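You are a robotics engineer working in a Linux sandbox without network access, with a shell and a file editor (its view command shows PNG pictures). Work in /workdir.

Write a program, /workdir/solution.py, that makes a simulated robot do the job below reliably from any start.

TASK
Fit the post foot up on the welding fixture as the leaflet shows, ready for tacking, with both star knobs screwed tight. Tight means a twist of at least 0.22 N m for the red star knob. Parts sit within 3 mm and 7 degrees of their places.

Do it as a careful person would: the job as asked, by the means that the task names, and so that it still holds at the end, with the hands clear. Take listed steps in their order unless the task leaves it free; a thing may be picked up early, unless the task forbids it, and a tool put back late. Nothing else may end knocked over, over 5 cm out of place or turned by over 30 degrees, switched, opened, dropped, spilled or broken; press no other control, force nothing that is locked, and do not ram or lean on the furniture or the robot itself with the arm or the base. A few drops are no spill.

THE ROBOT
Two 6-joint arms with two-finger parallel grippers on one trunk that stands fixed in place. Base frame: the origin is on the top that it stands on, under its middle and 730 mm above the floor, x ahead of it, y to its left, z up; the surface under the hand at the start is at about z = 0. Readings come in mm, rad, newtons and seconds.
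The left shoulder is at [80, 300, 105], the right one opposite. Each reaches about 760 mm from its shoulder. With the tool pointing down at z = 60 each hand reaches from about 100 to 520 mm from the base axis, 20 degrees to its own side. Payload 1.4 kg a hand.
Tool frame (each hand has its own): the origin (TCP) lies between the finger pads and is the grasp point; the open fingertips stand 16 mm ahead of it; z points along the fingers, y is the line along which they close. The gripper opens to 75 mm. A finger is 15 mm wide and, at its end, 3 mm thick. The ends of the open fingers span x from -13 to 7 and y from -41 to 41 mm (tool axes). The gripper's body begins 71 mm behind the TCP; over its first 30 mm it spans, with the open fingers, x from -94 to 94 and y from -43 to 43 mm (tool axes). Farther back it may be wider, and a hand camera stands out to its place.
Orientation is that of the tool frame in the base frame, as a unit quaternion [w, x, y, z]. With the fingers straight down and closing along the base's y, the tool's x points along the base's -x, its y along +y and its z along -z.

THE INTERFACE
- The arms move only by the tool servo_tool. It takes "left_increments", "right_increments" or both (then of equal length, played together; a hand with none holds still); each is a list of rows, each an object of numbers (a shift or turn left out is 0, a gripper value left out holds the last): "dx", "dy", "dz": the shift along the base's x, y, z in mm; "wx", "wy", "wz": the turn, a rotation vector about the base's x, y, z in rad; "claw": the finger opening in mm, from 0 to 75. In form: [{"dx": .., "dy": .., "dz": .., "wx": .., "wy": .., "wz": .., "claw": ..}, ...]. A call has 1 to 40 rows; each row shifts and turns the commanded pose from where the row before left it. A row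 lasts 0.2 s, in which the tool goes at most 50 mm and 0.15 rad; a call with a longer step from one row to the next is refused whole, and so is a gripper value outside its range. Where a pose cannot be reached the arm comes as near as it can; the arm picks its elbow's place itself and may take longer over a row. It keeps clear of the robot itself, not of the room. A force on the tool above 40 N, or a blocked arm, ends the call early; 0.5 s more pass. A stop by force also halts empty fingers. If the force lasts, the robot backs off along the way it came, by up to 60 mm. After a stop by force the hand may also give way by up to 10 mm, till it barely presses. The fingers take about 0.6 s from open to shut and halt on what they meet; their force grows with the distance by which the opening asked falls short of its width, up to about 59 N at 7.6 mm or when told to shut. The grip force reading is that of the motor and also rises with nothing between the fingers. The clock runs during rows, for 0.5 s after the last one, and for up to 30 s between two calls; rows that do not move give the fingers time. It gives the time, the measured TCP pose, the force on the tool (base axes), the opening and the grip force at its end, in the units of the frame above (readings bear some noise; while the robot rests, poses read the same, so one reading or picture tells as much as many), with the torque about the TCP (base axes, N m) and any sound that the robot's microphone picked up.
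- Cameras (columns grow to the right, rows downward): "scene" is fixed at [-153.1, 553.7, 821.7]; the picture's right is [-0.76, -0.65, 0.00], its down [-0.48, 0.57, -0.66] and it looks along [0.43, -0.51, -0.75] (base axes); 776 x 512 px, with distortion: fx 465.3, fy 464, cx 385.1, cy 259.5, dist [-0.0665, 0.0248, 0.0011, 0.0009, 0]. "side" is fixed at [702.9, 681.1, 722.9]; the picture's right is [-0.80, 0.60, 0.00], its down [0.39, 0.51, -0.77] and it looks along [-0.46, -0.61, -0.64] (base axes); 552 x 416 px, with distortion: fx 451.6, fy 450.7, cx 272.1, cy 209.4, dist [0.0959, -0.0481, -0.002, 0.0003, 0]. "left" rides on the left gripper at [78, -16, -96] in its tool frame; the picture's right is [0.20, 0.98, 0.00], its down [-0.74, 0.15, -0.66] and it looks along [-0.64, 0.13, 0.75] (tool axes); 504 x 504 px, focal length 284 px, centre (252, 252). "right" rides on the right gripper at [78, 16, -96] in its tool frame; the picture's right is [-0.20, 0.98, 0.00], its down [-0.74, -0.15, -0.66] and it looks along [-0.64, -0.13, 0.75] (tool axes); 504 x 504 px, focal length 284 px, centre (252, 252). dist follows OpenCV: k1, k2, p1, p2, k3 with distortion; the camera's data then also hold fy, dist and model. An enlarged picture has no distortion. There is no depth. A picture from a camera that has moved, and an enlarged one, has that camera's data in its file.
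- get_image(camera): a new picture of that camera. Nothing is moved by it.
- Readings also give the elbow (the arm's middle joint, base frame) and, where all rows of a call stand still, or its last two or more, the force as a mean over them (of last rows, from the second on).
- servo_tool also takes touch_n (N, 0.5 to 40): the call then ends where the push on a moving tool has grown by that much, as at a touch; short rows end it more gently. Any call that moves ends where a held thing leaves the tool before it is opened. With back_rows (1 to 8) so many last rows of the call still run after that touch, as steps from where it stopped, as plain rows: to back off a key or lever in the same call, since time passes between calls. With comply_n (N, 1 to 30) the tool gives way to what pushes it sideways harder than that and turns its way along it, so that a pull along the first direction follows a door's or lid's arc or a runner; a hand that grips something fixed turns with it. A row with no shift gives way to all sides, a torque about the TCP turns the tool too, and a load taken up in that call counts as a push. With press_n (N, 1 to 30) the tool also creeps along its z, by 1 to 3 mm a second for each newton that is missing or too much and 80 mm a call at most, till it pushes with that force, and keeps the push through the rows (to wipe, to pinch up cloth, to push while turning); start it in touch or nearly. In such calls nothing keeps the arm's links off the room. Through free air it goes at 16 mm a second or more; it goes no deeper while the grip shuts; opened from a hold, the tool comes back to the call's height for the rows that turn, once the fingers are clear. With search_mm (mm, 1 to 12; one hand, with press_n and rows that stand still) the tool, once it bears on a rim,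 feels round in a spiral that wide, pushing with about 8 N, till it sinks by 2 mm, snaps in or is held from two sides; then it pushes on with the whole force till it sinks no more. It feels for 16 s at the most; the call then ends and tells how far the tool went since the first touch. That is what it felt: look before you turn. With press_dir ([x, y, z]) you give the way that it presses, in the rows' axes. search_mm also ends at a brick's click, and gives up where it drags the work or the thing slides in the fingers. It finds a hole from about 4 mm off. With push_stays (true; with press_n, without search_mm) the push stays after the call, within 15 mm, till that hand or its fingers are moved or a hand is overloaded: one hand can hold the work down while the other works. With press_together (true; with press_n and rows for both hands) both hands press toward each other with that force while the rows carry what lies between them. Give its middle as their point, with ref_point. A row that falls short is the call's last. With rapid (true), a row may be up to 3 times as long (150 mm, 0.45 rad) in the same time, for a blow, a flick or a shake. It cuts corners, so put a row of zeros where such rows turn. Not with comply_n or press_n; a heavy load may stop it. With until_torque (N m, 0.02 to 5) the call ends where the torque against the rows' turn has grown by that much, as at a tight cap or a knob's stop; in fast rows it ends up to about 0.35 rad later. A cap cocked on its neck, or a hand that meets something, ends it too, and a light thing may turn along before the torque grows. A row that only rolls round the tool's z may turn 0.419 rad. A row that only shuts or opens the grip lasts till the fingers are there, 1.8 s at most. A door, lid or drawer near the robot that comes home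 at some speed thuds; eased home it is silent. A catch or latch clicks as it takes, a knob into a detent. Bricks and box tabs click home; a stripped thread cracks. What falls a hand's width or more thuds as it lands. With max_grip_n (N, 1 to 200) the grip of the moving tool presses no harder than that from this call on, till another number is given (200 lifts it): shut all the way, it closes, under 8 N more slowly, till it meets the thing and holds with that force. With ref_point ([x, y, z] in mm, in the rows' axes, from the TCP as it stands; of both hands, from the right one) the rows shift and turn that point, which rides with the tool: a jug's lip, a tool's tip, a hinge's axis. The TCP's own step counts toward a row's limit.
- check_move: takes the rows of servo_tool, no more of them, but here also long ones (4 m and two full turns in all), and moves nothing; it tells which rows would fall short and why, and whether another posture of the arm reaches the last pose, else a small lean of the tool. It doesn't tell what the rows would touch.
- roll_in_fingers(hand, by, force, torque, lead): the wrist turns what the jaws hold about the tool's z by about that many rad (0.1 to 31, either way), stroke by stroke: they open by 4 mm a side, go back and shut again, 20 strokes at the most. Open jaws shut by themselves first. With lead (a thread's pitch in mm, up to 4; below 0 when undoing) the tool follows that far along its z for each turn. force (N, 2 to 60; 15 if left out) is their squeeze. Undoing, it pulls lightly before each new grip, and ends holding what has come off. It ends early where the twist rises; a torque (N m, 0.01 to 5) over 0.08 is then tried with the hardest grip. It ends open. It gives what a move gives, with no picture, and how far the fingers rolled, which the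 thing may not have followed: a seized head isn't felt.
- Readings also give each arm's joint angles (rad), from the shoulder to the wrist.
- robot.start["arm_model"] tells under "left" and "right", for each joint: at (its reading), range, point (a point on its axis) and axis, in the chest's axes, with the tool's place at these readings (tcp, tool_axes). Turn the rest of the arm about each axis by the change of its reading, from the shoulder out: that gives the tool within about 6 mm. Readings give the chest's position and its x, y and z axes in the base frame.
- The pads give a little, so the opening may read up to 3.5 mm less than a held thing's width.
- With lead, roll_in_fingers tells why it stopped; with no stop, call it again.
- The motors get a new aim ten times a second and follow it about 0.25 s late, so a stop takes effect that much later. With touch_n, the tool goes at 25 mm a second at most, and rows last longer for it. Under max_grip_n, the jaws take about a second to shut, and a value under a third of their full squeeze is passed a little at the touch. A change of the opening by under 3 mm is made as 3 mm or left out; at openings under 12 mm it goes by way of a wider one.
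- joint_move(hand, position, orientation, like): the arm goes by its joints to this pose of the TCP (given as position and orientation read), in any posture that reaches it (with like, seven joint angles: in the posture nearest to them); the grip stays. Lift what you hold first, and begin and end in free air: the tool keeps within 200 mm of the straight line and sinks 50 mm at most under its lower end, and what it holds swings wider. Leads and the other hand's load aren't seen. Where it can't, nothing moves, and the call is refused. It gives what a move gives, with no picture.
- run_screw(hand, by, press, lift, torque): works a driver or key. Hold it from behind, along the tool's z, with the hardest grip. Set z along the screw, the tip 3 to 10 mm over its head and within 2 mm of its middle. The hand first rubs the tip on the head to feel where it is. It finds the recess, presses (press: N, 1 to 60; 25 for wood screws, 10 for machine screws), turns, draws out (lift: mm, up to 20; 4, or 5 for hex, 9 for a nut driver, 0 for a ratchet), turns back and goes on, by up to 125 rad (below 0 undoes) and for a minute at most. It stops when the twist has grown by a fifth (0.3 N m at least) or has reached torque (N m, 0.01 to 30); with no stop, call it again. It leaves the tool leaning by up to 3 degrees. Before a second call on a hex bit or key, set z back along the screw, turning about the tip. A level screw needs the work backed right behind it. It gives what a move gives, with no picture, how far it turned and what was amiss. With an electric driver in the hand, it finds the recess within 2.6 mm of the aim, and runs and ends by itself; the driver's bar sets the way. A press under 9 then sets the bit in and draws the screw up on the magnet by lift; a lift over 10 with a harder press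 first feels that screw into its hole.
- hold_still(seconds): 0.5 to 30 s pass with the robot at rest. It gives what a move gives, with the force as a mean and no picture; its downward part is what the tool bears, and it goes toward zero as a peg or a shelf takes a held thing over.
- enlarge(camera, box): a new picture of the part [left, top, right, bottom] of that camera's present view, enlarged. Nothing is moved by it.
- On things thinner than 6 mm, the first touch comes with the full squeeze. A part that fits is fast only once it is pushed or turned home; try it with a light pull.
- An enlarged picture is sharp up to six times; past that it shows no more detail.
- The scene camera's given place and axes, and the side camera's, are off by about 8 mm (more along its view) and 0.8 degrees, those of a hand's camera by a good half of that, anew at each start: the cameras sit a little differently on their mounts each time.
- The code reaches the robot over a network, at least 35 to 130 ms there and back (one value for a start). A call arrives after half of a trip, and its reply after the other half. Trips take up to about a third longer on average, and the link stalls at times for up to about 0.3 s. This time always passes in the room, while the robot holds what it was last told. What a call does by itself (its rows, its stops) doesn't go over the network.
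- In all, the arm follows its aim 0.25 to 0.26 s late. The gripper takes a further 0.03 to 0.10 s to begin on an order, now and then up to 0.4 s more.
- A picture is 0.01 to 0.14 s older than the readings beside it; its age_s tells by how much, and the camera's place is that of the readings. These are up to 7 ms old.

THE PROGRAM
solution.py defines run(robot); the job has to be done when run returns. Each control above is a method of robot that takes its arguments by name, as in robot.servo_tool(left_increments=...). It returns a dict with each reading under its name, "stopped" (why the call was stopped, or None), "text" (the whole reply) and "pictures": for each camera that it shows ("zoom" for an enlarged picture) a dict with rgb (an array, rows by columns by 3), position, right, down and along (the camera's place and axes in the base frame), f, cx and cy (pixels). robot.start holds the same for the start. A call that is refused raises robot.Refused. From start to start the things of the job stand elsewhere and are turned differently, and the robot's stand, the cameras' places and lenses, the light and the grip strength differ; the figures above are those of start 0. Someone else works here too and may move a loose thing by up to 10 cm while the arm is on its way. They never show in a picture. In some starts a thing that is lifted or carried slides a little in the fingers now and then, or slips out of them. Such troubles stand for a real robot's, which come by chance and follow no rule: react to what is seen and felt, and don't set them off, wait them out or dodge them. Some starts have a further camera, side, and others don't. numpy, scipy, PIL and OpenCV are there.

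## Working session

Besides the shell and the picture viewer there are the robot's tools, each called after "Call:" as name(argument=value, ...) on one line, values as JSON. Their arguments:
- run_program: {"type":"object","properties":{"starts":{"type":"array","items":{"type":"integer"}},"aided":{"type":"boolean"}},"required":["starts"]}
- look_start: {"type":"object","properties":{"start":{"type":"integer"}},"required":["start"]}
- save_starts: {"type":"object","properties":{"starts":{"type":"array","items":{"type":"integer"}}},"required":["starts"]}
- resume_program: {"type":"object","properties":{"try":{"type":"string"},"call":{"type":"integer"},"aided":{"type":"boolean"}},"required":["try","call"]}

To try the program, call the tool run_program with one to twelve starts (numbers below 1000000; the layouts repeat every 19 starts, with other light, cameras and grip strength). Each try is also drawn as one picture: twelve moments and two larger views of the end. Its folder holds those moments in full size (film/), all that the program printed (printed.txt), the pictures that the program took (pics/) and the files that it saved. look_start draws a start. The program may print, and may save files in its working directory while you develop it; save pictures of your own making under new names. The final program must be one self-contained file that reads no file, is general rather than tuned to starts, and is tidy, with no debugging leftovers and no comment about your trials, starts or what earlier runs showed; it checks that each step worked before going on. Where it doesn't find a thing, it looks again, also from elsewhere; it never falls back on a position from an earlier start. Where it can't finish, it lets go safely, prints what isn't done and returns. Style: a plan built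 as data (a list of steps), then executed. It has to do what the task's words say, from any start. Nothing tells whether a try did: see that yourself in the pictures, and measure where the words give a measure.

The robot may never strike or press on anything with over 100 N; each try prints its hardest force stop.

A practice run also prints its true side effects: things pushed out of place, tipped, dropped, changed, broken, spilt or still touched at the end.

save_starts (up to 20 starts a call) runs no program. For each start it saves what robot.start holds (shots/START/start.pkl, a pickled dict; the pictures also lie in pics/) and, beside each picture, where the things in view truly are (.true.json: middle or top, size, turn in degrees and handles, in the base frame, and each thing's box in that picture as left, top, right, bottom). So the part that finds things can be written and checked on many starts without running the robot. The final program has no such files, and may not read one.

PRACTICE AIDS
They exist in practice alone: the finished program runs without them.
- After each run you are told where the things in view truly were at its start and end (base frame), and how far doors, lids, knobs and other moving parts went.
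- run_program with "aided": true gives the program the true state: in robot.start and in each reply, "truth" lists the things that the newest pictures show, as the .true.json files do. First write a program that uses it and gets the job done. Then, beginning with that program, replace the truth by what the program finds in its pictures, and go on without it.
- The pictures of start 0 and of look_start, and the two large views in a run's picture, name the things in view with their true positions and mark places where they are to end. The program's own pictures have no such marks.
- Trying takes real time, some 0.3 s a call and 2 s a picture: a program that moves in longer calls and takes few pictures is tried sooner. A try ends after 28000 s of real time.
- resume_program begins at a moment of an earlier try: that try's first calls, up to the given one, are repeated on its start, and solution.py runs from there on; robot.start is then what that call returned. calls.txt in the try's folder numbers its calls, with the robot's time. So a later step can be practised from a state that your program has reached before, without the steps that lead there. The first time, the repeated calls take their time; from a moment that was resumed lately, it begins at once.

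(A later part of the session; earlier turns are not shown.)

```bash
cd /workdir && cat src/l_work.py
```

```text
# ---------------------------------------------------------------- handling the parts

ENTERED, PATIENCE = .5, 7
PITCH, LOBE, WIDE, GRIP_HEIGHT = 1.25, 60, 52, 21.5


class Fitter:
    """Carries out the steps: takes parts up, brings them to their places and checks each move."""

    def __init__(self, arms, world, survey):
        self.arms, self.world, self.survey = arms, world, survey

    def fitted(self):
        return [thing for thing in self.world.things if thing.step]

    def goal(self, step):
        """The step's place, moved as far as the parts that guide it are off theirs."""
        F = self.world.fixture
        goal = F @ step.place
        guides = [thing for thing in self.fitted() if thing.kind in step.guides]
        if not guides:
            return goal
        marks = apply(goal, box(-15, 15, -15, 15) @ np.eye(2, 3)) + EZ * step.depth
        moved = np.mean([apply(thing.T @ inv(nearest_like(thing.kind, F @ thing.step.place, thing.T)), marks) for thing in guides], 0)
        was, now = ((points - points.mean(0)) @ [1, 1j, 0] for points in (marks, moved))
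        return nudge(goal, np.r_[(moved - marks).mean(0)[:2], 0, 0, 0, np.angle(now @ was.conj())])

    # -------- looking

    def bearings(self, view, *without):
        """Put the camera where the fixture and what stands on it show it to be; the motion that undoes this."""
        world, F = self.world, self.world.fixture
        fitted = [thing for thing in self.fitted() if thing not in without]
        group = LANDMARKS + [(thing.shape, inv(F) @ thing.T) for thing in fitted]
        A = lever(F[:3, 3] - view.eye)
        fit = locate(world.unveil([view], *world.cell[:2], *fitted), group, F, A @ spread(1.2, .3) @ A.T)
        drift = fit.T @ inv(F) if fit.share > .4 else SAME
        view.T = inv(drift) @ view.T
        note("bear", round(fit.share, 2), round(fit.length))
        return drift

    def feel(self, arm):
        """Check by the opening that the fingers still hold their load."""
        if not self.holds(arm):
            raise Trouble(f"the {arm.load.name} is not in the {arm.hand} hand")

    def see_load(self, arm, views, drift=SAME, widely=False):
        """Measure how the load lies in the fingers: near where it was felt, unless it has plainly slid."""
        thing, tool = arm.load, inv(drift) @ arm.tool()
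        T, axes, spin = tool @ inv(arm.grasp), tool[:3, :3], 15 if thing.kind is KNOB else .8
        self.world.unveil(views, thing)
        fit = settle_on(views, thing.kind, T, spread([1.2, .5, 1.2], [.7, 1, spin], axes))
        wide = settle_on(views, thing.kind, T, spread([4, .7, 4], [1.5, 9, spin + 1], axes), 5)
        note("narrow/wide", round(fit.share, 2), round(wide.share, 2))
        if wide.share > fit.share + (.02 if widely else .3 if thing.kind is BAR else .12):
            fit = wide
        note("load", round(fit.share, 2), round(fit.length), fmt(gap(inv(arm.grasp), inv(tool) @ fit.T)))
        keep(views, [(thing.shape, fit.T)])
        if fit.share < .3:
            raise Trouble(f"the {thing.name} does not show in the {arm.hand} hand")
        arm.grasp = inv(fit.T) @ tool
        thing.T = arm.tool() @ inv(arm.grasp)

    def both_views(self, arm, point, span, *without):
        """Pictures of a place on the fixture from this hand and from the resting one, and this hand's drift."""
        views = [arm.look(point, span), arm.other.look(point, span + 30)]
        drift, _ = [self.bearings(view, *without) for view in views]
        return views, drift

    # -------- moves

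    def take(self, arm, thing, T, grasp, width):
        """Shut the fingers on a part at the pose T; they square it up and bring it to their middle."""
        off = gap(inv(grasp), inv(arm.tool()) @ T) @ lever(-inv(grasp)[:3, 3]).T
        arm.set_claw(0)
        note("grip", round(arm.opening - width, 1), fmt(off))
        if not -5.5 < arm.opening - width < 3 or arm.opening < 1.2:
            raise Trouble(f"the {arm.hand} hand missed the {thing.name}")
        arm.load, arm.meant, arm.width, thing.holder = thing, grasp, width, arm
        arm.grasp = grasp @ inv(nudge(SAME, off * [1, 0, 1, 0, 1, 0]))

    def let_go(self, arm):
        thing, arm.load = arm.load, None
        if thing.holder is arm:
            thing.holder = None
        arm.set_claw(max(arm.width + 2 * GAP, 14))

    def pick(self, thing, move, step):
        arm, world, kind = move.arm, self.world, thing.kind
        relative, top = inv(thing.T) @ move.tool, apply(thing.T, thing.shape.corners)[:, 2].max()
        hover = max(top + 14 - apply(move.tool, (0, 0, 14))[2], 24)
        arm.other.give_way(arm.solve(move.tool))
        arm.travel(arm.raised(arm.solve(move.tool), hover), claw=max(move.width + 2 * GAP, 14), landing=True)
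        view = arm.look(thing.middle, 2 * thing.shape.radius + 60)
        world.unveil([view], thing)
        fit = settle_on([view], kind, thing.T, spread([2.5, 2.5, .6 if thing.depth else 1], [1.5, 1.5, 4]))
        fit = fit_free([view], kind, fit, world.relief(thing))
        note("seen", round(fit.share, 2), round(fit.length), fmt(gap(thing.T, fit.T)))
        keep([view], [(thing.shape, fit.T)])
        if fit.share < .35:
            raise Trouble(f"the {thing.name} is not where it was")
        thing.T = fit.T
        tool = thing.T @ relative
        way = unit(EZ - tool[:3, 1] * tool[2, 1])
        near = arm.solve(pose(way * 15) @ tool)
        if norm(gap(tool, move.tool)[:2]) > 3:
            arm.glide(arm.raised(near, hover - 15), landing=True)
        arm.follow(arm.line(arm.aim, near, 8.) + arm.line(near, arm.solve(tool), 6.), landing=True)
        if norm(arm.miss[:3]) > 2.2:
            arm.glide(arm.solve(tool), landing=True, free=False)
        self.take(arm, thing, thing.T, move.grasp, move.width)
        arm.glide(arm.solve(shift(z=max(LIFT, thing.depth + 6)) @ tool), 6., landing=kind.mass > .3)
        thing.depth = 0.
        self.feel(arm)

    def probe(self, arm, goal, depth, drift, threaded):
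        """Dip the load again and again where its hole most likely is; the drift with which it went in, if it did."""
        thing, touches = arm.load, []
        heights = apply(goal, thing.shape.corners)[:, 2]
        foot = thing.shape.corners[heights < heights.min() + .2].mean(0)
        spots = np.dstack(np.meshgrid(*[np.arange(-3, 3.1, .25)] * 2))
        belief = np.exp(-dot(spots, spots) / 1.) + .06 * np.exp(-dot(spots, spots) / 5.)

        def posture(height):
            return arm.solve(drift @ shift(*spot, depth + height) @ goal @ arm.grasp)

        def landed():
            return apply(inv(drift) @ thing.T, foot) - apply(goal, foot) - EZ * depth

        for _ in range(5 if threaded else 10):
            spot = spots.reshape(-1, 2)[np.argmax(cv2.GaussianBlur(belief, (0, 0), 2.4))]
            level = np.median(touches) if touches else 0
            arm.dip(posture(max(level, 0) + 4), posture(-min(depth + 1, 10)))
            touch = landed()
            if -ENTERED * min(depth, 10) < touch[2] < min(level, 0) - 1 and not threaded:
                arm.glide(posture(-min(depth, 10)), landing=True, free=False)
            note("dip", spot, touch.round(1), landed()[2].round(1))
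            if self.catches(arm) if threaded else landed()[2] < -ENTERED * min(depth, 10):
                return pose(landed() * [1, 1, 0]) @ drift
            arm.allow_for(np.r_[(.75 if norm(touch[:2] - spot) > 2 else .45) * (touch[:2] - spot), 0, 0, 0, 0])
            belief *= 1 - .85 * np.exp(-(np.linalg.norm(spots - touch[:2], axis=2) / .8) ** 3)
            touches.append(touch[2])

    def lower(self, arm, goal, depth, threaded):
        """Aim the load at the goal by both hands' cameras and feel it into its hole; the hand's drift."""
        thing, drift, felt = arm.load, SAME, arm.grasp

        def posture(height):
            return arm.solve(drift @ shift(z=depth + height) @ goal @ arm.grasp)

        arm.other.stand_by()
        arm.travel(posture(17))
        for attempt in range(4):
            arm.allow_for(arm.dip(posture(17 - 4 * bool(attempt)), posture(10 - 3 * bool(attempt))))
            self.feel(arm)
            views, drift = self.both_views(arm, thing.middle - 5 * EZ, 2 * thing.shape.radius + 80)
            arm.grasp = felt
            self.see_load(arm, views, drift, widely=attempt % 2)
            entered = self.probe(arm, goal, depth, drift, threaded) if depth else drift
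            if entered is not None:
                return entered
        arm.glide(posture(17))
        raise Trouble(f"the {thing.name} would not go in")

    def put(self, thing, move, goal, depth, twist=0.):
        arm = move.arm
        goal = nearest_like(thing.kind, goal, move.tool @ inv(arm.meant))
        drift = self.lower(arm, goal, depth, bool(twist))
        if twist:
            self.screw(arm, (drift @ goal)[2, 3], depth, twist)
            goal = pose(goal[:3, 3], plumb(arm.tool() @ DOWN)[:3, :3])
        else:
            arm.glide(arm.solve(drift @ shift(z=-3 if depth else -1) @ goal @ arm.grasp), 5., landing=True, free=False)
            note("down", round((inv(drift) @ thing.T)[2, 3] - goal[2, 3], 1), arm.force)
        self.let_go(arm)
        thing.T, thing.depth = goal, depth
        arm.glide(arm.raised(arm.aim, 35), 7.)
        if not self.sits(arm, thing, goal):
            raise Trouble(f"the {thing.name} does not sit in its place")

    def sits(self, arm, thing, goal):
        """Whether both hands' cameras show the part at the goal; if so, note just where it is."""
        views, _ = self.both_views(arm, apply(goal, thing.shape.middle), 2 * thing.shape.radius + 80, thing)
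        fit = settle_on(self.world.unveil(views, thing), thing.kind, goal, spread([1, 1, 2], [2, 2, 15 if thing.kind is KNOB else 1.5]))
        off = gap(goal, fit.T)
        note("sits", round(fit.share, 2), round(fit.length), fmt(off))
        keep(views, [(thing.shape, fit.T)])
        if fit.share < .4 or norm(off[:2]) > 2.5 or not -3.5 < off[2] < 2.5 or norm(off[3:5]) > 5 * DEG:
            return False
        thing.T = settle_on(views, thing.kind, nudge(goal, off * [1, 1, 0, 0, 0, 1]), spread([.5, .5, .03], [.05, .05, 1])).T
        return True

    def catches(self, arm):
        """Give the knob a short turn on its stud, and tell by a light pull whether the thread has taken it."""
        centre = plumb(arm.tool())
        end = min(arm.sweep(centre, arm.width, self.world.relief(), arm.other.rods())[1], LOBE)
        for start, stop in ((0, end - LOBE), (end - LOBE, end))[end == LOBE:]:
            arm.roll(shift(z=-4) @ centre, start, stop)
        arm.trace([shift(z=height) @ centre @ turn(EZ, end) for height in (0, 3, 6, 9)])
        note("pull", round(arm.tool()[2, 3] - centre[2, 3], 1))
        return arm.tool()[2, 3] < centre[2, 3] + 3.5 and self.holds(arm)

    def screw(self, arm, seat, travel, twist):
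        """Run the knob down to the height seat by strokes, then turn it on in small steps until it holds the twist."""
        centre = plumb(arm.tool())
        arm.trace([centre @ shift(z=depth) for depth in (-2, -1, 0)])
        arm.other.rest_at(arm.other.home)
        angle, turned, small_steps, tight = 0., 0., 0, 0
        centre[2, 3] = seat + travel + GRIP_HEIGHT
        first, last = arm.sweep(centre, WIDE, self.world.relief(), arm.other.rods())
        note("sweep", first, last)

        def rolled(near):
            return near + rotvec((inv(centre @ turn(EZ, near)) @ arm.tool())[:3, :3])[2] / DEG

        while tight < 2:
            if turned * PITCH / 360 > travel + 4 or last - first < LOBE + 10:
                raise Trouble("the knob does not get tight")
            here = centre @ shift(z=min(turned * PITCH / 360, travel))
            if last - angle < (5 if small_steps else 15) or not turned:
                now = rolled(angle)
                angle = now - LOBE * max((now - first) // LOBE, 0)
                arm.set_claw(WIDE)
                arm.roll(here, now, angle, 14, rapid=True)
                arm.set_claw(0)
            end, stopped = angle + 5 if small_steps else last, None
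            if small_steps:
                arm.roll(here, angle, end)
            else:
                far = turned * PITCH / 360 < travel - 2.5
                stopped = arm.roll(here, angle, end, 14 if far else 7, PITCH, rapid=far, until_torque=twist)
                end = rolled((angle + end) / 2) if stopped else end
            tight = tight + 1 if small_steps and arm.twist > twist else 0
            small_steps = 10 if stopped or arm.twist > twist / 2 else max(small_steps - 1, 0)
            turned, angle = turned + max(end - angle, 1), end
            note(f"{turned:.0f}:{arm.twist}/{arm.opening:.0f}", *([(arm.tool()[:3, 3] - here[:3, 3]).round()] if not small_steps else []))

    def seat(self, thing, move, step):
        self.put(thing, move, self.goal(step), step.depth, step.twist)
        thing.step = step

    def park(self, thing, move, step):
        self.put(thing, move, move.tool @ inv(move.arm.meant), move.more)

    def hand_over(self, thing, move, step):
        giver, taker, (grasp, width) = move.arm, move.arm.other, move.more
        place, back = move.tool @ inv(giver.meant), shift(z=-BACK_OFF)
        taker.rest_at(taker.home)
        giver.travel(giver.solve(move.tool @ back))
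        taker.travel(taker.solve(place @ grasp @ back), claw=max(width + 2 * GAP, 14))
        giver.settle(giver.solve(move.tool))
        self.feel(giver)
        self.see_load(giver, [giver.look(thing.middle, 2 * thing.shape.radius + 50)])
        try:
            seen = thing.T
            for distance in (42, 22):
                taker.glide(taker.solve(seen @ grasp @ shift(z=-distance)), landing=True)
                view = taker.look(thing.middle, 2 * thing.shape.radius + 50)
                fit = settle_on(self.world.unveil([view], thing), thing.kind, seen, spread(1.5, 1.))
                note("other", round(fit.share, 2), fmt(gap(thing.T, fit.T)))
                keep([view], [(thing.shape, fit.T)])
                seen = fit.T if fit.share > .4 else seen
            taker.glide(taker.solve(seen @ grasp), 5., landing=True)
            note("at", fmt(gap(seen @ grasp, taker.tool())))
            self.take(taker, thing, seen, grasp, width)
            self.let_go(giver)
        finally:
            empty = giver if thing.holder is taker else taker
            empty.set_claw(max(empty.opening, (width if empty is taker else giver.width) + 2 * GAP, 14))
            empty.glide(empty.solve(empty.tool(empty.aim) @ back), 7.)
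        taker.glide(taker.solve(place @ grasp @ back))
        giver.rest_at(giver.home)
        self.feel(taker)

    def set_down(self, thing):
        """Lay the load on a free spot of the table just as it is held."""
        arm, relief = thing.holder, self.world.relief()
        tool, spots = arm.tool(arm.aim), self.survey.table()
        low = apply(tool @ inv(arm.grasp), thing.shape.corners)[:, 2].min()
        spots = spots[relief.wide.ravel()[relief.cells(spots)] < 12]
        tools = np.array([pose((x, y, tool[2, 3] - low + 3), rot(EZ * yaw) @ tool[:3, :3]) for x, y, _ in spots for yaw in (0, -.6, .6)])
        q = arm.solve(tools)
        cost = strain(q, arm.solve(shift(z=LIFT) @ tools)) + np.linalg.norm(tools[:, :2, 3] - (250, 0), axis=1) / 100
        for i in np.argsort(cost)[:40]:
            if np.isfinite(cost[i]) and arm.room(q[i:i + 1], arm.width + 2 * GAP, relief)[0]:
                arm.travel(q[i], landing=True)
                self.let_go(arm)
                arm.glide(arm.raised(arm.aim, 50), 7.)
                return
        raise Trouble(f"there is no room to put the {thing.name} down")

    def holds(self, arm):
        return -5.5 < arm.opening - arm.width < 3 and arm.opening > 1.2

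    def free_hands(self):
        """Put down what the hands still hold, open them and lift them clear."""
        for arm in self.arms:
            if arm.load and self.holds(arm):
                self.set_down(arm.load)
            elif arm.load:
                self.let_go(arm)
            elif arm.opening < 60:
                arm.set_claw(max(arm.opening + 2 * GAP, 14))
            if arm.tool()[2, 3] < 130:
                arm.glide(arm.raised(arm.aim, 50), 7.)

    def recover(self, thing, step, arm):
        """After a trouble: free the hands and find out where the part now is."""
        self.free_hands()
        goal = nearest_like(thing.kind, self.goal(step), thing.T)
        if norm((thing.T - goal)[:2, 3]) < 8 and not step.twist and self.sits(arm, thing, goal):
            thing.step = step
            return thing
        self.world.things.remove(thing)
        return self.survey.search(thing.kind, thing.middle)

    def choose(self, step):
        """Of the free parts of the step's kind, the one farthest to its side."""
        side = step.place[1, 3] + step.place[0, 3]
        free = [thing for thing in self.world.things if thing.kind is step.kind and not thing.step]
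        return max(free, key=lambda thing: (thing.middle[1] + .1 * thing.middle[0]) * side) if free else self.survey.search(step.kind)

    def carry_out(self, step):
        """Bring a part of the step's kind to its place, trying anew after each trouble."""
        thing, arm, failures, lost = None, self.arms[0], 0, False
        while not (thing and thing.step):
            try:
                if thing not in self.world.things:
                    thing, lost = self.choose(step), False
                if lost:
                    thing, lost = self.recover(thing, step, arm), False
                    continue
                move = next_move(self.arms, self.world, thing, self.goal(step), step.depth, bool(step.twist), failures)
                if not np.isfinite(move.cost):
                    raise Trouble(f"there is no way to move the {thing.name}")
                note("\n" + move.action, thing.name, move.arm.hand, round(move.cost, 1))
                arm = move.arm
                getattr(self, move.action)(thing, move, step)
            except Trouble as trouble:
                note("\nTROUBLE", trouble)
                failures += 1
                if failures > PATIENCE:
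                    raise
                lost = thing is not None and (failures % 2 == 0 or not (thing.holder and self.holds(thing.holder)))


def nearest_like(kind, T, near):
    """Of the poses in which the part looks just as at T, the one turned most like the pose near."""
    turns = T @ (yaws(360) if kind.round else kind.symmetries)
    return turns[np.argmax((turns[:, :3, :3] * near[:3, :3]).sum((1, 2)))]
```

```bash
cd /workdir && cat src/h_survey.py src/i_find.py
```

```text
# ---------------------------------------------------------------- calibration and survey

RINGS = np.array([(-30, -30, 0), (30, -30, 0), (30, 30, 0), (-30, 30, 0), (0, -60, 0), (0, 60, 0)], float)
LANDMARKS = [(FIXTURE, SAME), (FURNITURE, SAME)]
CAMERA_NOISE = spread(.45, .14)


def lever(offset):
    """Turns a nudge of one pose into the same motion as a nudge of a pose that far from it."""
    A = np.eye(6)
    A[:3, 3:] = np.cross(np.eye(3), offset).T
    return A


def resect(view, points, uv, start, covariance):
    """The pose near start that brings the points to those pixels, and its covariance."""
    T, prior = start, np.linalg.inv(covariance)
    for _ in range(4):
        here = view.pixels(apply(T, points)).ravel()
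        J = np.array([view.pixels(apply(nudge(T, d), points)).ravel() - here for d in np.eye(6) * 1e-4]).T * 1e4
        H = J.T @ J + prior
        T = nudge(T, np.linalg.solve(H, J.T @ (uv.ravel() - here) + prior @ gap(T, start)))
    return T, np.linalg.inv(H)


def find_rings(view):
    """The fixture as fitted from its white and yellow rings on, if the picture shows them."""
    x, y = np.meshgrid(np.arange(60, 620, 1.5), np.arange(-520, 520, 1.5), indexing="ij")
    grey = cv2.cvtColor(view.rgb, cv2.COLOR_RGB2GRAY).astype(np.float32)
    flat = np.sqrt(sample(grey, view.pixels(np.dstack([x, y, np.full(x.shape, DECK)]))))
    on, off = (np.sort([np.roll(flat, tuple((offset / 1.5).round().astype(int)), (0, 1))
                        for offset in circle(radius, sides=10)], 0) for radius in (6.8, 13))
    ringed = on[1] - np.maximum(flat, off[-2])
    peaks = np.argwhere((ringed > .5) & (ringed == cv2.dilate(ringed, np.ones((11, 11)))))
    peaks = tuple(peaks[np.argsort(-ringed[tuple(peaks.T)])[:16]].T)
    model, spots, found = RINGS @ [1, 1j, 0], x[peaks] + 1j * y[peaks], []
    for (a, b), (i, j) in itertools.product(itertools.combinations(spots, 2), itertools.permutations(range(4), 2)):
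        factor = (b - a) / (model[j] - model[i])
        if abs(abs(factor) - 1) < .22 and factor.real > .5:
            centre = a - factor * model[i]
            misses = np.abs(centre + factor * model[:, None] - spots)
            near = misses.min(1) < 8
            if near.sum() >= 5:
                found.append((np.minimum(misses.min(1), 8).sum(), centre, factor, near, spots[misses.argmin(1)[near]]))
    if not found:
        return Fit(SAME)
    _, centre, factor, near, spots = min(found, key=lambda entry: entry[0])
    uv = view.pixels(np.c_[spots.real, spots.imag, np.full(len(spots), DECK)])
    T = shift(centre.real, centre.imag, DECK) @ turn(EZ, np.angle(factor, deg=True))
    T, covariance = resect(view, RINGS[near], uv, T, spread([40, 40, 25], 3.5))
    rough = locate([view], LANDMARKS[:1], T, 2 * covariance + spread(.7, .2), tries=5)
    return refine([view], LANDMARKS, rough.T, rough.T, 2 * covariance, (4, 3))


class Calibration:
    """Finds both arms' errors and the fixture's place from pictures of the fixture and of the fingers."""

    def __init__(self, arms, world):
        self.arms, self.world, self.first = arms, world, world.fixture
        self.sightings, self.count = [], len(ERROR_SPREAD)
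        self.prior = np.diag(1 / np.r_[ERROR_SPREAD, ERROR_SPREAD, 40, 40, .2] ** 2)
        self.x, self.covariance = np.zeros(len(self.prior)), np.linalg.inv(self.prior)

    def jacobian(self, arm, q):
        """The camera's pose, and its nudge against the fixture for each unknown."""
        camera, own = arm.camera_jacobian(q)
        J, first = np.zeros((6, len(self.x))), self.arms.index(arm) * self.count
        J[:, first:first + self.count] = own
        J[:, -3:] = -lever(camera[:3, 3] - self.world.fixture[:3, 3])[:, [0, 1, 5]]
        return camera, J

    def doubt(self, arm, q):
        J = self.jacobian(arm, q)[1]
        return J @ self.covariance @ J.T + CAMERA_NOISE

    def add(self, view):
        """Learn from this picture, if it shows the fixture or its furniture well."""
        F = self.world.fixture
        A = lever(F[:3, 3] - view.eye)
        doubt = A @ self.doubt(view.arm, view.q) @ A.T
        fit = find_rings(view) if np.trace(doubt[:2, :2]) > 20 else Fit(F)
        if fit.share < .6 and np.trace(doubt[:2, :2]) < 200:
            fit = locate([view], LANDMARKS, F, 2 * doubt)
        if fit.share < .6 or fit.length < 450:
            return False
        information = A.T @ fit.information @ A
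        self.sightings.append((view.arm, view.q, inv(fit.T) @ view.T,
                               np.linalg.solve(np.eye(6) + information @ CAMERA_NOISE, information)))
        self.solve()
        return True

    def solve(self):
        for _ in range(3):
            H, g = self.prior.copy(), -self.prior @ self.x
            for arm, q, camera, information in self.sightings:
                modelled, J = self.jacobian(arm, q)
                miss = gap(modelled, self.world.fixture @ camera)
                weight = 1 if len(self.sightings) < 12 else min(1, 25 / (miss @ information @ miss + 1e-9)) ** .5
                H, g = H + weight * J.T @ information @ J, g + weight * J.T @ information @ miss
            self.covariance = np.linalg.inv(H)
            self.x = self.x + self.covariance @ g
            self.world.set_fixture(nudge(self.first, np.r_[self.x[-3:-1], 0, 0, 0, self.x[-1]]))
            for i, arm in enumerate(self.arms):
                arm.set_errors(self.x[i * self.count:(i + 1) * self.count])


def lookouts():
    """High postures from which a hand's camera looks down on the table."""
    planar = []
    for radius, tilt in itertools.product((150, 220, 300, 370), (0, 14)):
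        column = joints("left", np.array([shift(60 + radius, 300, z) @ turn(EY, -tilt) @ DOWN for z in range(180, 110, -5)]))
        planar += list(column[slack(column) > .1][:1, 1:4])
    wrists = [(0, 0)] + [(side * s, roll * s) for s in (1, -1) for side, roll in ((0, 45), (0, 90), (-25, 80), (-45, 90), (20, 80))]
    return np.array([[yaw * DEG, *bends, side * DEG, roll * DEG] for bends in planar for yaw in range(-105, 106, 15)
                     for side, roll in wrists])


def in_sight(cameras, points, farthest=420):
    """For each camera pose and point, whether the point shows above the fingers, large and not too slantwise."""
    offsets = (points - cameras[:, None, :3, 3]).astype(np.float32)
    local, distance = offsets @ cameras[:, :3, :3].astype(np.float32), np.linalg.norm(offsets, axis=-1)
    across, down = local[..., 0] / local[..., 2], local[..., 1] / local[..., 2]
    inside = (local[..., 2] > 0) & (np.abs(across) < .8) & (down > -.8) & (down < -.08)
    return inside & (distance < farthest) & (-offsets[..., 2] > .55 * distance)


class Survey:
    """Chooses and takes the pictures that calibrate the arms and show the table."""

    def __init__(self, arms, world):
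        self.arms, self.world, self.views, self.calibration = arms, world, [], None
        self.lookouts = lookouts()

    def free_lookouts(self, arm, floor=105):
        """The lookouts at which the hand is clear of all known things and above any loose part."""
        q = self.lookouts
        points = apply(arm.tool(q), hand_points(arm.hand, 75)[0][::3])
        clear = (points[..., 2] > np.maximum(self.world.relief().height(points) + 30, floor)).all(1)
        clear &= (points[..., 1] * SIDE[arm.hand] > -120).all(1) & (q[:, 0] * SIDE[arm.hand] > -80 * DEG)
        return q[clear][arm.room(q[clear], 75, self.world.relief()) == 3]

    def take(self, choices, point=None, span=None):
        """Pictures from those of the chosen (arm, posture) pairs that can be got to."""
        views = []
        for arm, q in choices:
            try:
                arm.other.give_way(q)
                arm.travel(q, claw=75, landing=True)
                views.append(arm.look(point, span))
            except Trouble as trouble:
                print(f"A picture was left out, for {trouble}.")
        return views

    def find_fixture(self):
        for (yaw, radius), arm in itertools.product(((-42, 190), (-15, 190), (-60, 215), (-35, 250)), self.arms):
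            T = pose(shoulder(arm.hand)) @ turn(EZ, yaw * SIDE[arm.hand]) @ shift(radius, 0, 150) @ DOWN
            for view in self.take([(arm, arm.solve(T))]):
                fit = find_rings(view)
                if fit.share > .6:
                    self.world.set_fixture(shift(*fit.T[:2, 3], DECK) @ turn(EZ, rotvec(fit.T[:3, :3])[2] / DEG))
                    self.calibration = Calibration(self.arms, self.world)
                    self.learn(view)
                    return
        raise Trouble("the fixture was not found")

    def calibrate(self, arm, count=7):
        """Look at the rings first, then at the landmarks from the postures that teach the most."""
        calibration, F, q = self.calibration, self.world.fixture, self.free_lookouts(arm)
        cameras = arm.tool(q) @ arm.mount
        marks = apply(F, np.r_[FIXTURE.samples[::25, :3], FURNITURE.samples[::25, :3]])
        shown = in_sight(cameras, marks).mean(1)
        slant = unit(cameras[:, :3, 3] - F[:3, 3])[:, 2]
        ringed = in_sight(cameras, apply(F, 1.7 * RINGS), 600).mean(1) + slant
        fresh = np.ones(len(q), bool)
        for _ in range(2 * count):
            learned = sum(sighting[0] is arm for sighting in calibration.sightings)
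            if learned == count:
                return
            merit = np.where(fresh, ringed if learned < 3 else shown, -1)
            choices = np.argsort(-merit)[:(1, 15, 15, 120)[min(learned, 3)]]
            best = max(choices, key=lambda i: np.linalg.slogdet(calibration.doubt(arm, q[i]))[1])
            fresh &= np.abs(q - q[best]).max(1) > .3
            self.learn(*self.take([(arm, q[best])]))
        raise Trouble(f"the {arm.hand} arm could not be calibrated")

    def cover(self, points, times=2, known=()):
        """New pictures, so that with the known ones each point of the table is seen that many times."""
        choices = [(arm, q) for arm in self.arms for q in self.free_lookouts(arm)]
        cameras = np.array([arm.tool(q) @ arm.mount for arm, q in choices])
        shown = in_sight(cameras, points)
        needed = times - sum(in_sight(view.T[None], points)[0].astype(int) for view in known) + np.zeros(len(points), int)
        chosen = []
        while True:
            gains = shown @ np.maximum(needed, 0).astype(np.float32)
            best = int(np.argmax(gains))
            if gains[best] < max(1, len(points) / 70):
                break
            chosen.append(choices[best])
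            needed = needed - shown[best]
            shown[np.linalg.norm(cameras[:, :3, 3] - cameras[best, :3, 3], axis=1) < 60] = False
        chosen.sort(key=lambda choice: (choice[0].hand, choice[1][0] * SIDE[choice[0].hand]))
        return self.take(chosen)

    def learn(self, *views):
        """Keep the pictures, calibrate with them and give all kept ones their new camera poses."""
        for view in views:
            self.views.append(view)
            self.calibration.add(view)
        for view in self.views:
            view.T = view.arm.tool(view.q) @ view.arm.mount

    def table(self, step=25.):
        points, usable = table_grid(self.world, step)
        return points[usable]

    def explore(self):
        """Calibrate the arms and find the fixture, the leaflet and the parts."""
        world = self.world
        self.find_fixture()
        guess = world.add(leaflet_shape(720), world.fixture @ shift(190, -20, -DECK), name="leaflet")
        for arm in self.arms:
            self.calibrate(arm)
        self.learn(*self.cover(self.table(), 2, self.views))
        world.things.remove(guess)
        world.add(LEAFLET, find_leaflet(self.views, world).T, name="leaflet")
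        self.learn(*self.cover(self.table(), 2, self.views))
        missing = find_racked(self.views, world)
        if not find_loose(self.views, world, missing + LOOSE, self.close_ups):
            world.unseen = 60.
        self.views.clear()
        for arm in self.arms:
            arm.watch(apply(world.fixture, (0, 0, 40)))

    def close_ups(self, point, span, count=2):
        """Enlarged pictures of one place from different sides."""
        choices = [(arm, q) for arm in self.arms for q in self.free_lookouts(arm)]
        cameras = np.array([arm.tool(q) @ arm.mount for arm, q in choices])
        around = point + np.c_[circle(span / 3, sides=6), np.zeros(6)]
        sights, views = unit(cameras[:, :3, 3] - point), []
        worth = in_sight(cameras, around, 520).mean(1) ** 2 * (1.2 - np.abs(sights[:, 2] - .85)) ** 2
        for _ in range(count):
            best = int(np.argmax(worth))
            if worth[best] > .1:
                views += self.take([choices[best]], point, span)
            worth *= np.clip(np.linalg.norm(sights - sights[best], axis=1) * 1.6, 0, 1)
        return views

    def search(self, kind, near=None):
        """Look for a part round a place, then farther and farther from it."""
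        points, views = self.table(), []
        for radius in (999, 999) if near is None else (130, 260, 999):
            area = points if near is None else points[np.linalg.norm((points - near)[:, :2], axis=1) < radius]
            views += self.cover(area, 2 if near is not None or not views else 4, views)
            if not find_loose(views, self.world, [kind], self.close_ups, near):
                return self.world.things[-1]
        raise Trouble(f"no {kind.name} was found")


# ---------------------------------------------------------------- finding the parts

RACKED = [(SOLE, shift(115, -255, -10)), (CROWN, shift(115, -395, -10))] + [
    (kind, shift(x, y, z)) for x in (-33, 23) for kind, y, z in ((CHEEK, -265, -6), (WEB, -343, -18), (GUSSET, -414, -6))]
LOOSE = [KNOB, KNOB, STRAP, STRAP, POST, POST, PIN, PIN, PIPE, BAR, BAR]
SURE, LIKELY = .55, .45


def best_views(views, point, count):
    """The views that show the point largest, from different sides."""
    around = point + np.r_[np.c_[circle(12, sides=6), np.full(6, 6)], [[0, 0, 12]]]
    worth = np.array([view.sees(around).mean() * view.scale(point) for view in views])
    sights, chosen = unit([view.eye - point for view in views]), []
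    while len(chosen) < count and worth.max() > .3:
        best = int(np.argmax(worth))
        chosen.append(views[best])
        worth *= np.clip(np.linalg.norm(sights - sights[best], axis=1) * 1.5, .4, 1)
        worth[best] = 0
    return chosen


def evidence(view, colour, world):
    """For each pixel, whether it shows an unknown thing of that colour (None is grey), and whether it can tell."""
    if view.bare is None:
        view.bare = ~view.hidden(view.hands)
    fitted = [thing for thing in world.things if thing.step]
    unlike = [thing for thing in fitted if not colour or thing.kind.colour != colour and (thing.kind, colour) != (KNOB, YELLOW)]
    screens = [(thing.shape, thing.T, 14. if thing.shape is LEAFLET else 2.) for thing in world.things if thing not in world.cell[:2] + unlike]
    tells = view.bare & ~view.hidden(screens)
    if colour:
        return view.coloured(colour) & tells, tells
    gx, gy = view.slopes()
    known = sum(view.coloured(c).astype(np.uint8) for c in (GREEN, YELLOW, BLUE, RED))
    view.blockers = view.hands
    outline = Outline(view, [(thing.shape, thing.T) for thing in world.cell[:2] + fitted], SAME, 9999)
    if len(outline.points):
        known[tuple(outline.project(SAME)[0].round().astype(int).T[::-1])] = 1
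    zoom = view.f / 284
    energy = dot(gx, gx) + dot(gy, gy)
    edges = (energy > np.maximum(3, 1.5 * cv2.GaussianBlur(energy, (0, 0), 2))) & tells & (grown(known, 2 + 2 * zoom) == 0)
    return (grown(1 - grown(edges, 10 * zoom), 10 * zoom) == 0) & tells, tells


def grown(mask, radius):
    return (cv2.distanceTransform((mask == 0).astype(np.uint8), cv2.DIST_L2, 5) <= radius).astype(np.uint8)


def table_grid(world, step):
    """Points over the table, 9 mm above the furniture and the fitted parts, and which of them a hand can get to."""
    x, y = np.meshgrid(np.arange(-40, 680, step), np.arange(-760, 800, step), indexing="ij")
    points = np.dstack([x, y, np.zeros(x.shape)])
    free = Relief([thing for thing in world.things if not thing.kind]).ground(points) < 31
    points[..., 2] = Relief([thing for thing in world.things if not thing.kind or thing.step]).ground(points) + 9
    local = apply(inv(world.fixture), points)
    reach = np.min([np.linalg.norm(points[..., :2] - shoulder(hand)[:2], axis=2) for hand in SIDE], 0)
    free |= (np.abs(local[..., :2]) < 110).all(-1)
    return points, (np.abs(local[..., 1]) < 605) & (local[..., 0] > -365) & free & (reach < 620) & (reach > 55)


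def suspects(views, colour, world):
    """Patches of the table where most views show an unknown thing of that colour, the largest first."""
    points, usable = table_grid(world, 3.)
    votes, voters = np.zeros((2, usable.sum()))
    for view in views:
        shown, tells = view.odd = evidence(view, colour, world)
        uv = view.pixels(points[usable])
        weight = np.minimum(view.f / np.linalg.norm(points[usable] - view.eye, axis=1), 1.5) ** 2
        votes += weight * sample(shown.astype(np.float32), uv)
        voters += weight * sample(tells.astype(np.float32), uv)
    marked = np.zeros(usable.shape, np.uint8)
    marked[usable] = votes > .55 * voters + .12
    count, labels = cv2.connectedComponents(cv2.morphologyEx(marked, cv2.MORPH_CLOSE, np.ones((3, 3))))
    patches = [points[labels == label] for label in range(1, count)]
    return sorted((patch for patch in patches if len(patch) >= 6), key=len, reverse=True)


def backing(views, kind, T):
    """How much of a part at this pose lies on what the views show as unknown."""
    points, votes, voters = apply(T, kind.core), 0, 0
    for view in views:
        uv = view.pixels(points[view.sees(points)])
        votes, voters = (total + sample(mask.astype(np.float32), uv).sum() for total, mask in zip((votes, voters), view.odd))
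    return votes / (voters + .1 * len(points))


def rate(views, kind, fit, world):
    """Give a fit its merit: edges found, lying on something unknown, borne by something and not inside it."""
    middle, core, skin = (apply(fit.T, points) for points in (kind.shape.middle, kind.core, kind.skin))
    near = [thing for thing in world.things if norm(thing.middle - middle) < thing.shape.radius + kind.shape.radius + 20]
    inside, touch = (np.min([points[:, 2]] + [thing.shape.distance(apply(inv(thing.T), points)) for thing in near], 0)
                     for points in (core, skin))
    fit.merit = (fit.share + .08 * math.log(fit.length / sum(view.scale(middle) for view in views) / 135 + .01)
                 + .5 * min(backing(views, kind, fit.T) - .8, 0) - .006 * fit.surprise - 1.2 * np.mean(inside < -1)
                 - .04 * max(touch.min() - 4, -skin[:, 2].min() - 3, 0))
    return fit


def best_shift(views, kind, T, spots):
    """The score and pose of the best of the level shifts of T."""
    nudges = np.c_[spots, np.zeros((len(spots), 4))]
    score = sum(Outline(view, [(kind.shape, SAME)], T, 70).scores(T, nudges, 2.2 * view.scale(T[:3, 3])) for view in views)
    return score.max(), nudge(T, nudges[np.argmax(score)])


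def guesses(views, kind, rest, place, spots):
    """For each turn of a part that rests so on a level, the score and pose of its best shift from the place."""
    repeats = len(kind.symmetries) if abs(rest[2, 2]) > .99 else 1
    for yaw in range(0, 360 // repeats, 15 if kind.shape.radius < 50 else 8):
        T = turn(EZ, yaw) @ rest
        yield best_shift(views, kind, pose(place - apply(T, kind.shape.middle) * [1, 1, 0]) @ T, spots)


def top(scored, count):
    return sorted(scored, key=lambda pair: -pair[0])[:count]


def floors(patch):
    """The middle of the patch on each of the levels that a thing may rest on there."""
    levels = np.unique((np.percentile(patch[:, 2] - 9, [10, 80]) / 8).round() * 8)
    return [np.r_[patch.mean(0)[:2], level] for level in levels]


def identify(views, kind, patch, world):
    """The pose in which a part of this kind, resting on the patch, best fits the views."""
    views, doubt, fits = best_views(views, patch.mean(0), 4), spread(2.5, [5, 5, 6]), []
    spots = np.unique((patch[:, None, :2] + circle(4, sides=4) - patch.mean(0)[:2]).reshape(-1, 2) // 3.5, axis=0) * 3.5 + 1.75
    for place, rest in itertools.product(floors(patch), kind.rests) if views else ():
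        for _, T in top(guesses(views[:3], kind, rest, place, spots[::len(spots) // 250 + 1]), 3):
            fits.append(rate(views, kind, settle_on(views, kind, T, doubt), world))
    for fit in sorted(fits, key=lambda fit: -fit.merit)[:2]:
        T = best_shift(views[:3], kind, fit.T, disc(.7 * kind.shape.radius, 2.))[1]
        if norm(gap(fit.T, T)) > 3:
            fits.append(rate(views, kind, settle_on(views, kind, T, doubt), world))
    return max(fits, key=lambda fit: fit.merit, default=Fit(SAME))


def disc(radius, step):
    """A grid of level shifts within the radius."""
    spots = np.array(list(itertools.product(np.arange(-radius, radius, step), repeat=2)))
    return spots[np.linalg.norm(spots, axis=1) < radius]


def examine(views, kind, patch, world, rests):
    """The pose of a part at the patch that best fits enlarged pictures, each of which may be a little off."""
    spots, fits = disc(.6 * kind.shape.radius + 22, 3.), []
    for first in views[:2]:
        sight, first.blockers = align(EZ, unit(first.eye - patch.mean(0))), []
        scored = [pair for place, rest in itertools.product(floors(patch), rests)
                  for pair in top(guesses([first], kind, rest, place, spots), 12 // len(rests) + 1)]
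        world.unveil(views)
        alone = [settle_on([first], kind, T, spread([2.5, 2.5, 8], 8, sight), 2) for _, T in top(scored, 10)]
        for _, fit in top([(rate([first], kind, fit, world).merit, fit) for fit in alone], 3):
            each = [fit if view is first else settle_on([view], kind, fit.T, spread([2, 2, 6], 2, sight)) for view in views]
            middles = [apply(one.T, kind.shape.middle) for one in each]
            weights = [(one.length + 1) * (np.eye(3) - .96 * np.outer(*[unit(view.eye - middles[0])] * 2)) for one, view in zip(each, views)]
            middle = np.linalg.solve(sum(weights), sum(weight @ point for weight, point in zip(weights, middles)))
            agreed = Fit(pose(middle - apply(fit.T, kind.shape.middle)) @ fit.T, np.mean([one.share for one in each]), sum(one.length for one in each))
            agreed.surprise = sum(one.surprise for one in each if one is not fit)
            fits.append(rate(views, kind, agreed, world))
    return max(fits, key=lambda fit: fit.merit)


def settle_on(views, kind, T, doubt, tries=3):
    """Fit a part near the pose T; its doubt is about its middle, and a round part keeps its turn."""
    middle = pose(kind.shape.middle)
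    if kind.round:
        keep = np.eye(6) - .98 * np.outer(*[np.r_[0, 0, 0, T[:3, 2]]] * 2)
        doubt = keep @ doubt @ keep.T
    fit = locate(views, [(kind.shape, inv(middle))], T @ middle, doubt, tries)
    fit.surprise, fit.T = surprise(fit.T, T @ middle, doubt), fit.T @ inv(middle)
    return fit


def levelled(kind, T, relief):
    """The pose near T in which the part rests on a level top; None if it leans."""
    turns = yaws(360) if kind.round else kind.symmetries
    ups = (turns[:, None, :3, :3] @ kind.ups[:, :, None]).reshape(-1, 3) @ T[:3, :3].T
    up, middle = ups[np.argmax(ups[:, 2])], apply(T, kind.shape.middle)
    level = pose(middle, align(up, EZ)) @ pose(-middle) @ T
    height = apply(level, kind.shape.corners)[:, 2].min() - relief.ground(middle)
    return shift(z=-height) @ level if up[2] > math.cos(9 * DEG) and abs(height) < 5 else None


def fit_free(views, kind, fit, relief):
    """The fit of a free part, put level if the views allow that."""
    level = levelled(kind, fit.T, relief)
    flat = fit if level is None else settle_on(views, kind, level, spread([2.5, 2.5, .04], [.05, .05, 4]))
    return flat if flat.share > fit.share - .12 else fit


def find_leaflet(views, world):
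    foot = apply(world.fixture, [(240, y, 20 - DECK) for y in range(-330, 331, 30)])
    views = sorted(world.unveil(views), key=lambda view: -view.sees(foot).sum())[:7]
    fits = [locate(views, [(LEAFLET, SAME)], world.fixture @ shift(240, y, -DECK), spread([25, 18, .5], [.2, .6, 4.5]))
            for y in range(-160, 161, 40)]
    return max(fits, key=lambda fit: fit.share * fit.length ** .3)


def find_racked(views, world):
    """Look for the plates in their holders; the kinds of those that are not there."""
    things, missing = [world.add(kind.shape, world.fixture @ place, kind) for kind, place in RACKED], []
    for thing in things:
        doubt = spread([6, 6, 1], [.5, .5, 4]) if thing.kind in (SOLE, CROWN) else spread(1, 1.2)
        fit = settle_on(best_views(world.unveil(views, thing), thing.middle, 4), thing.kind, thing.T, doubt)
        thing.T, thing.depth, thing.merit = fit.T, 12. * (thing.kind not in (SOLE, CROWN)), fit.share
        if fit.share < .4:
            world.things.remove(thing)
            missing.append(thing.kind)
    return missing


def find_loose(views, world, wanted, close_ups, near=None):
    """Look all over the views for parts of the wanted kinds, and closer where in doubt; the kinds not found."""
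    wanted = list(wanted)

    def kinds():
        return [kind for kind in dict.fromkeys(wanted) if kind.colour == colour]

    def best(method, views, patch, *more):
        fits = [(method(world.unveil(views), kind, patch, world, *(getattr(kind, name) for name in more)), kind) for kind in kinds()]
        return max(fits, key=lambda pair: pair[0].merit)

    def accept(views, fit, kind):
        fit = fit_free(views, kind, settle_on(views, kind, fit.T, spread(1.5, 2)), world.relief())
        thing = world.add(kind.shape, fit.T, kind)
        thing.depth = min(max(world.relief(thing).ground(thing.middle) - apply(fit.T, kind.skin)[:, 2].min(), 0), 56)
        wanted.remove(kind)
        note("found", kind.name, thing.middle.round(), thing.T[2, 2].round(2))

    def look_closer(patch):
        closer = close_ups(patch.mean(0), 2 * max(kind.shape.radius for kind in kinds()) + 90)
        for view in closer:
            view.odd = evidence(view, colour, world)
        for rests in ("rests", "tumbles") if closer else ():
            fit, kind = best(examine, closer, patch, rests)
            note("closer", rests, kind.name, patch.mean(0).round(), round(fit.share, 2), round(fit.merit, 2))
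            if fit.merit > (SURE if rests == "rests" else LIKELY):
                accept(closer[:1], fit, kind)
                break
        keep(closer, [(kind.shape, fit.T)] if closer else [], patch=patch)

    for colour in dict.fromkeys(kind.colour for kind in sorted(wanted, key=lambda kind: not kind.colour)):
        patches, doubtful = suspects(views, colour, world), []
        patches.sort(key=lambda patch: (norm(patch.mean(0) - near) + 20 if near is not None else 1 + (patch[0, 0] < 30)) / len(patch) ** .3)
        patches = patches[:14]
        while patches and kinds():
            patch = patches.pop(0)
            fit, kind = best(identify, views, patch)
            note("patch", len(patch), patch.mean(0).round(), kind.name.split()[-1], round(fit.merit, 2))
            if fit.merit > (.5 if colour else .7):
                accept(best_views(world.unveil(views), apply(fit.T, kind.shape.middle), 3), fit, kind)
            elif fit.merit > (.3 if colour else .5):
                look_closer(patch)
            else:
                doubtful.append((fit.merit, patch))
            rest = patch[world.things[-1].shape.distance(apply(inv(world.things[-1].T), patch)) > 12]
            patches += [rest] * (20 < len(rest) < len(patch))
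        below = [] if near is None else [(.25, np.r_[near[:2], world.relief().ground(near) + 9][None])]
        for _, patch in top(doubtful + below, 5):
            if kinds():
                look_closer(patch)
    return wanted
```

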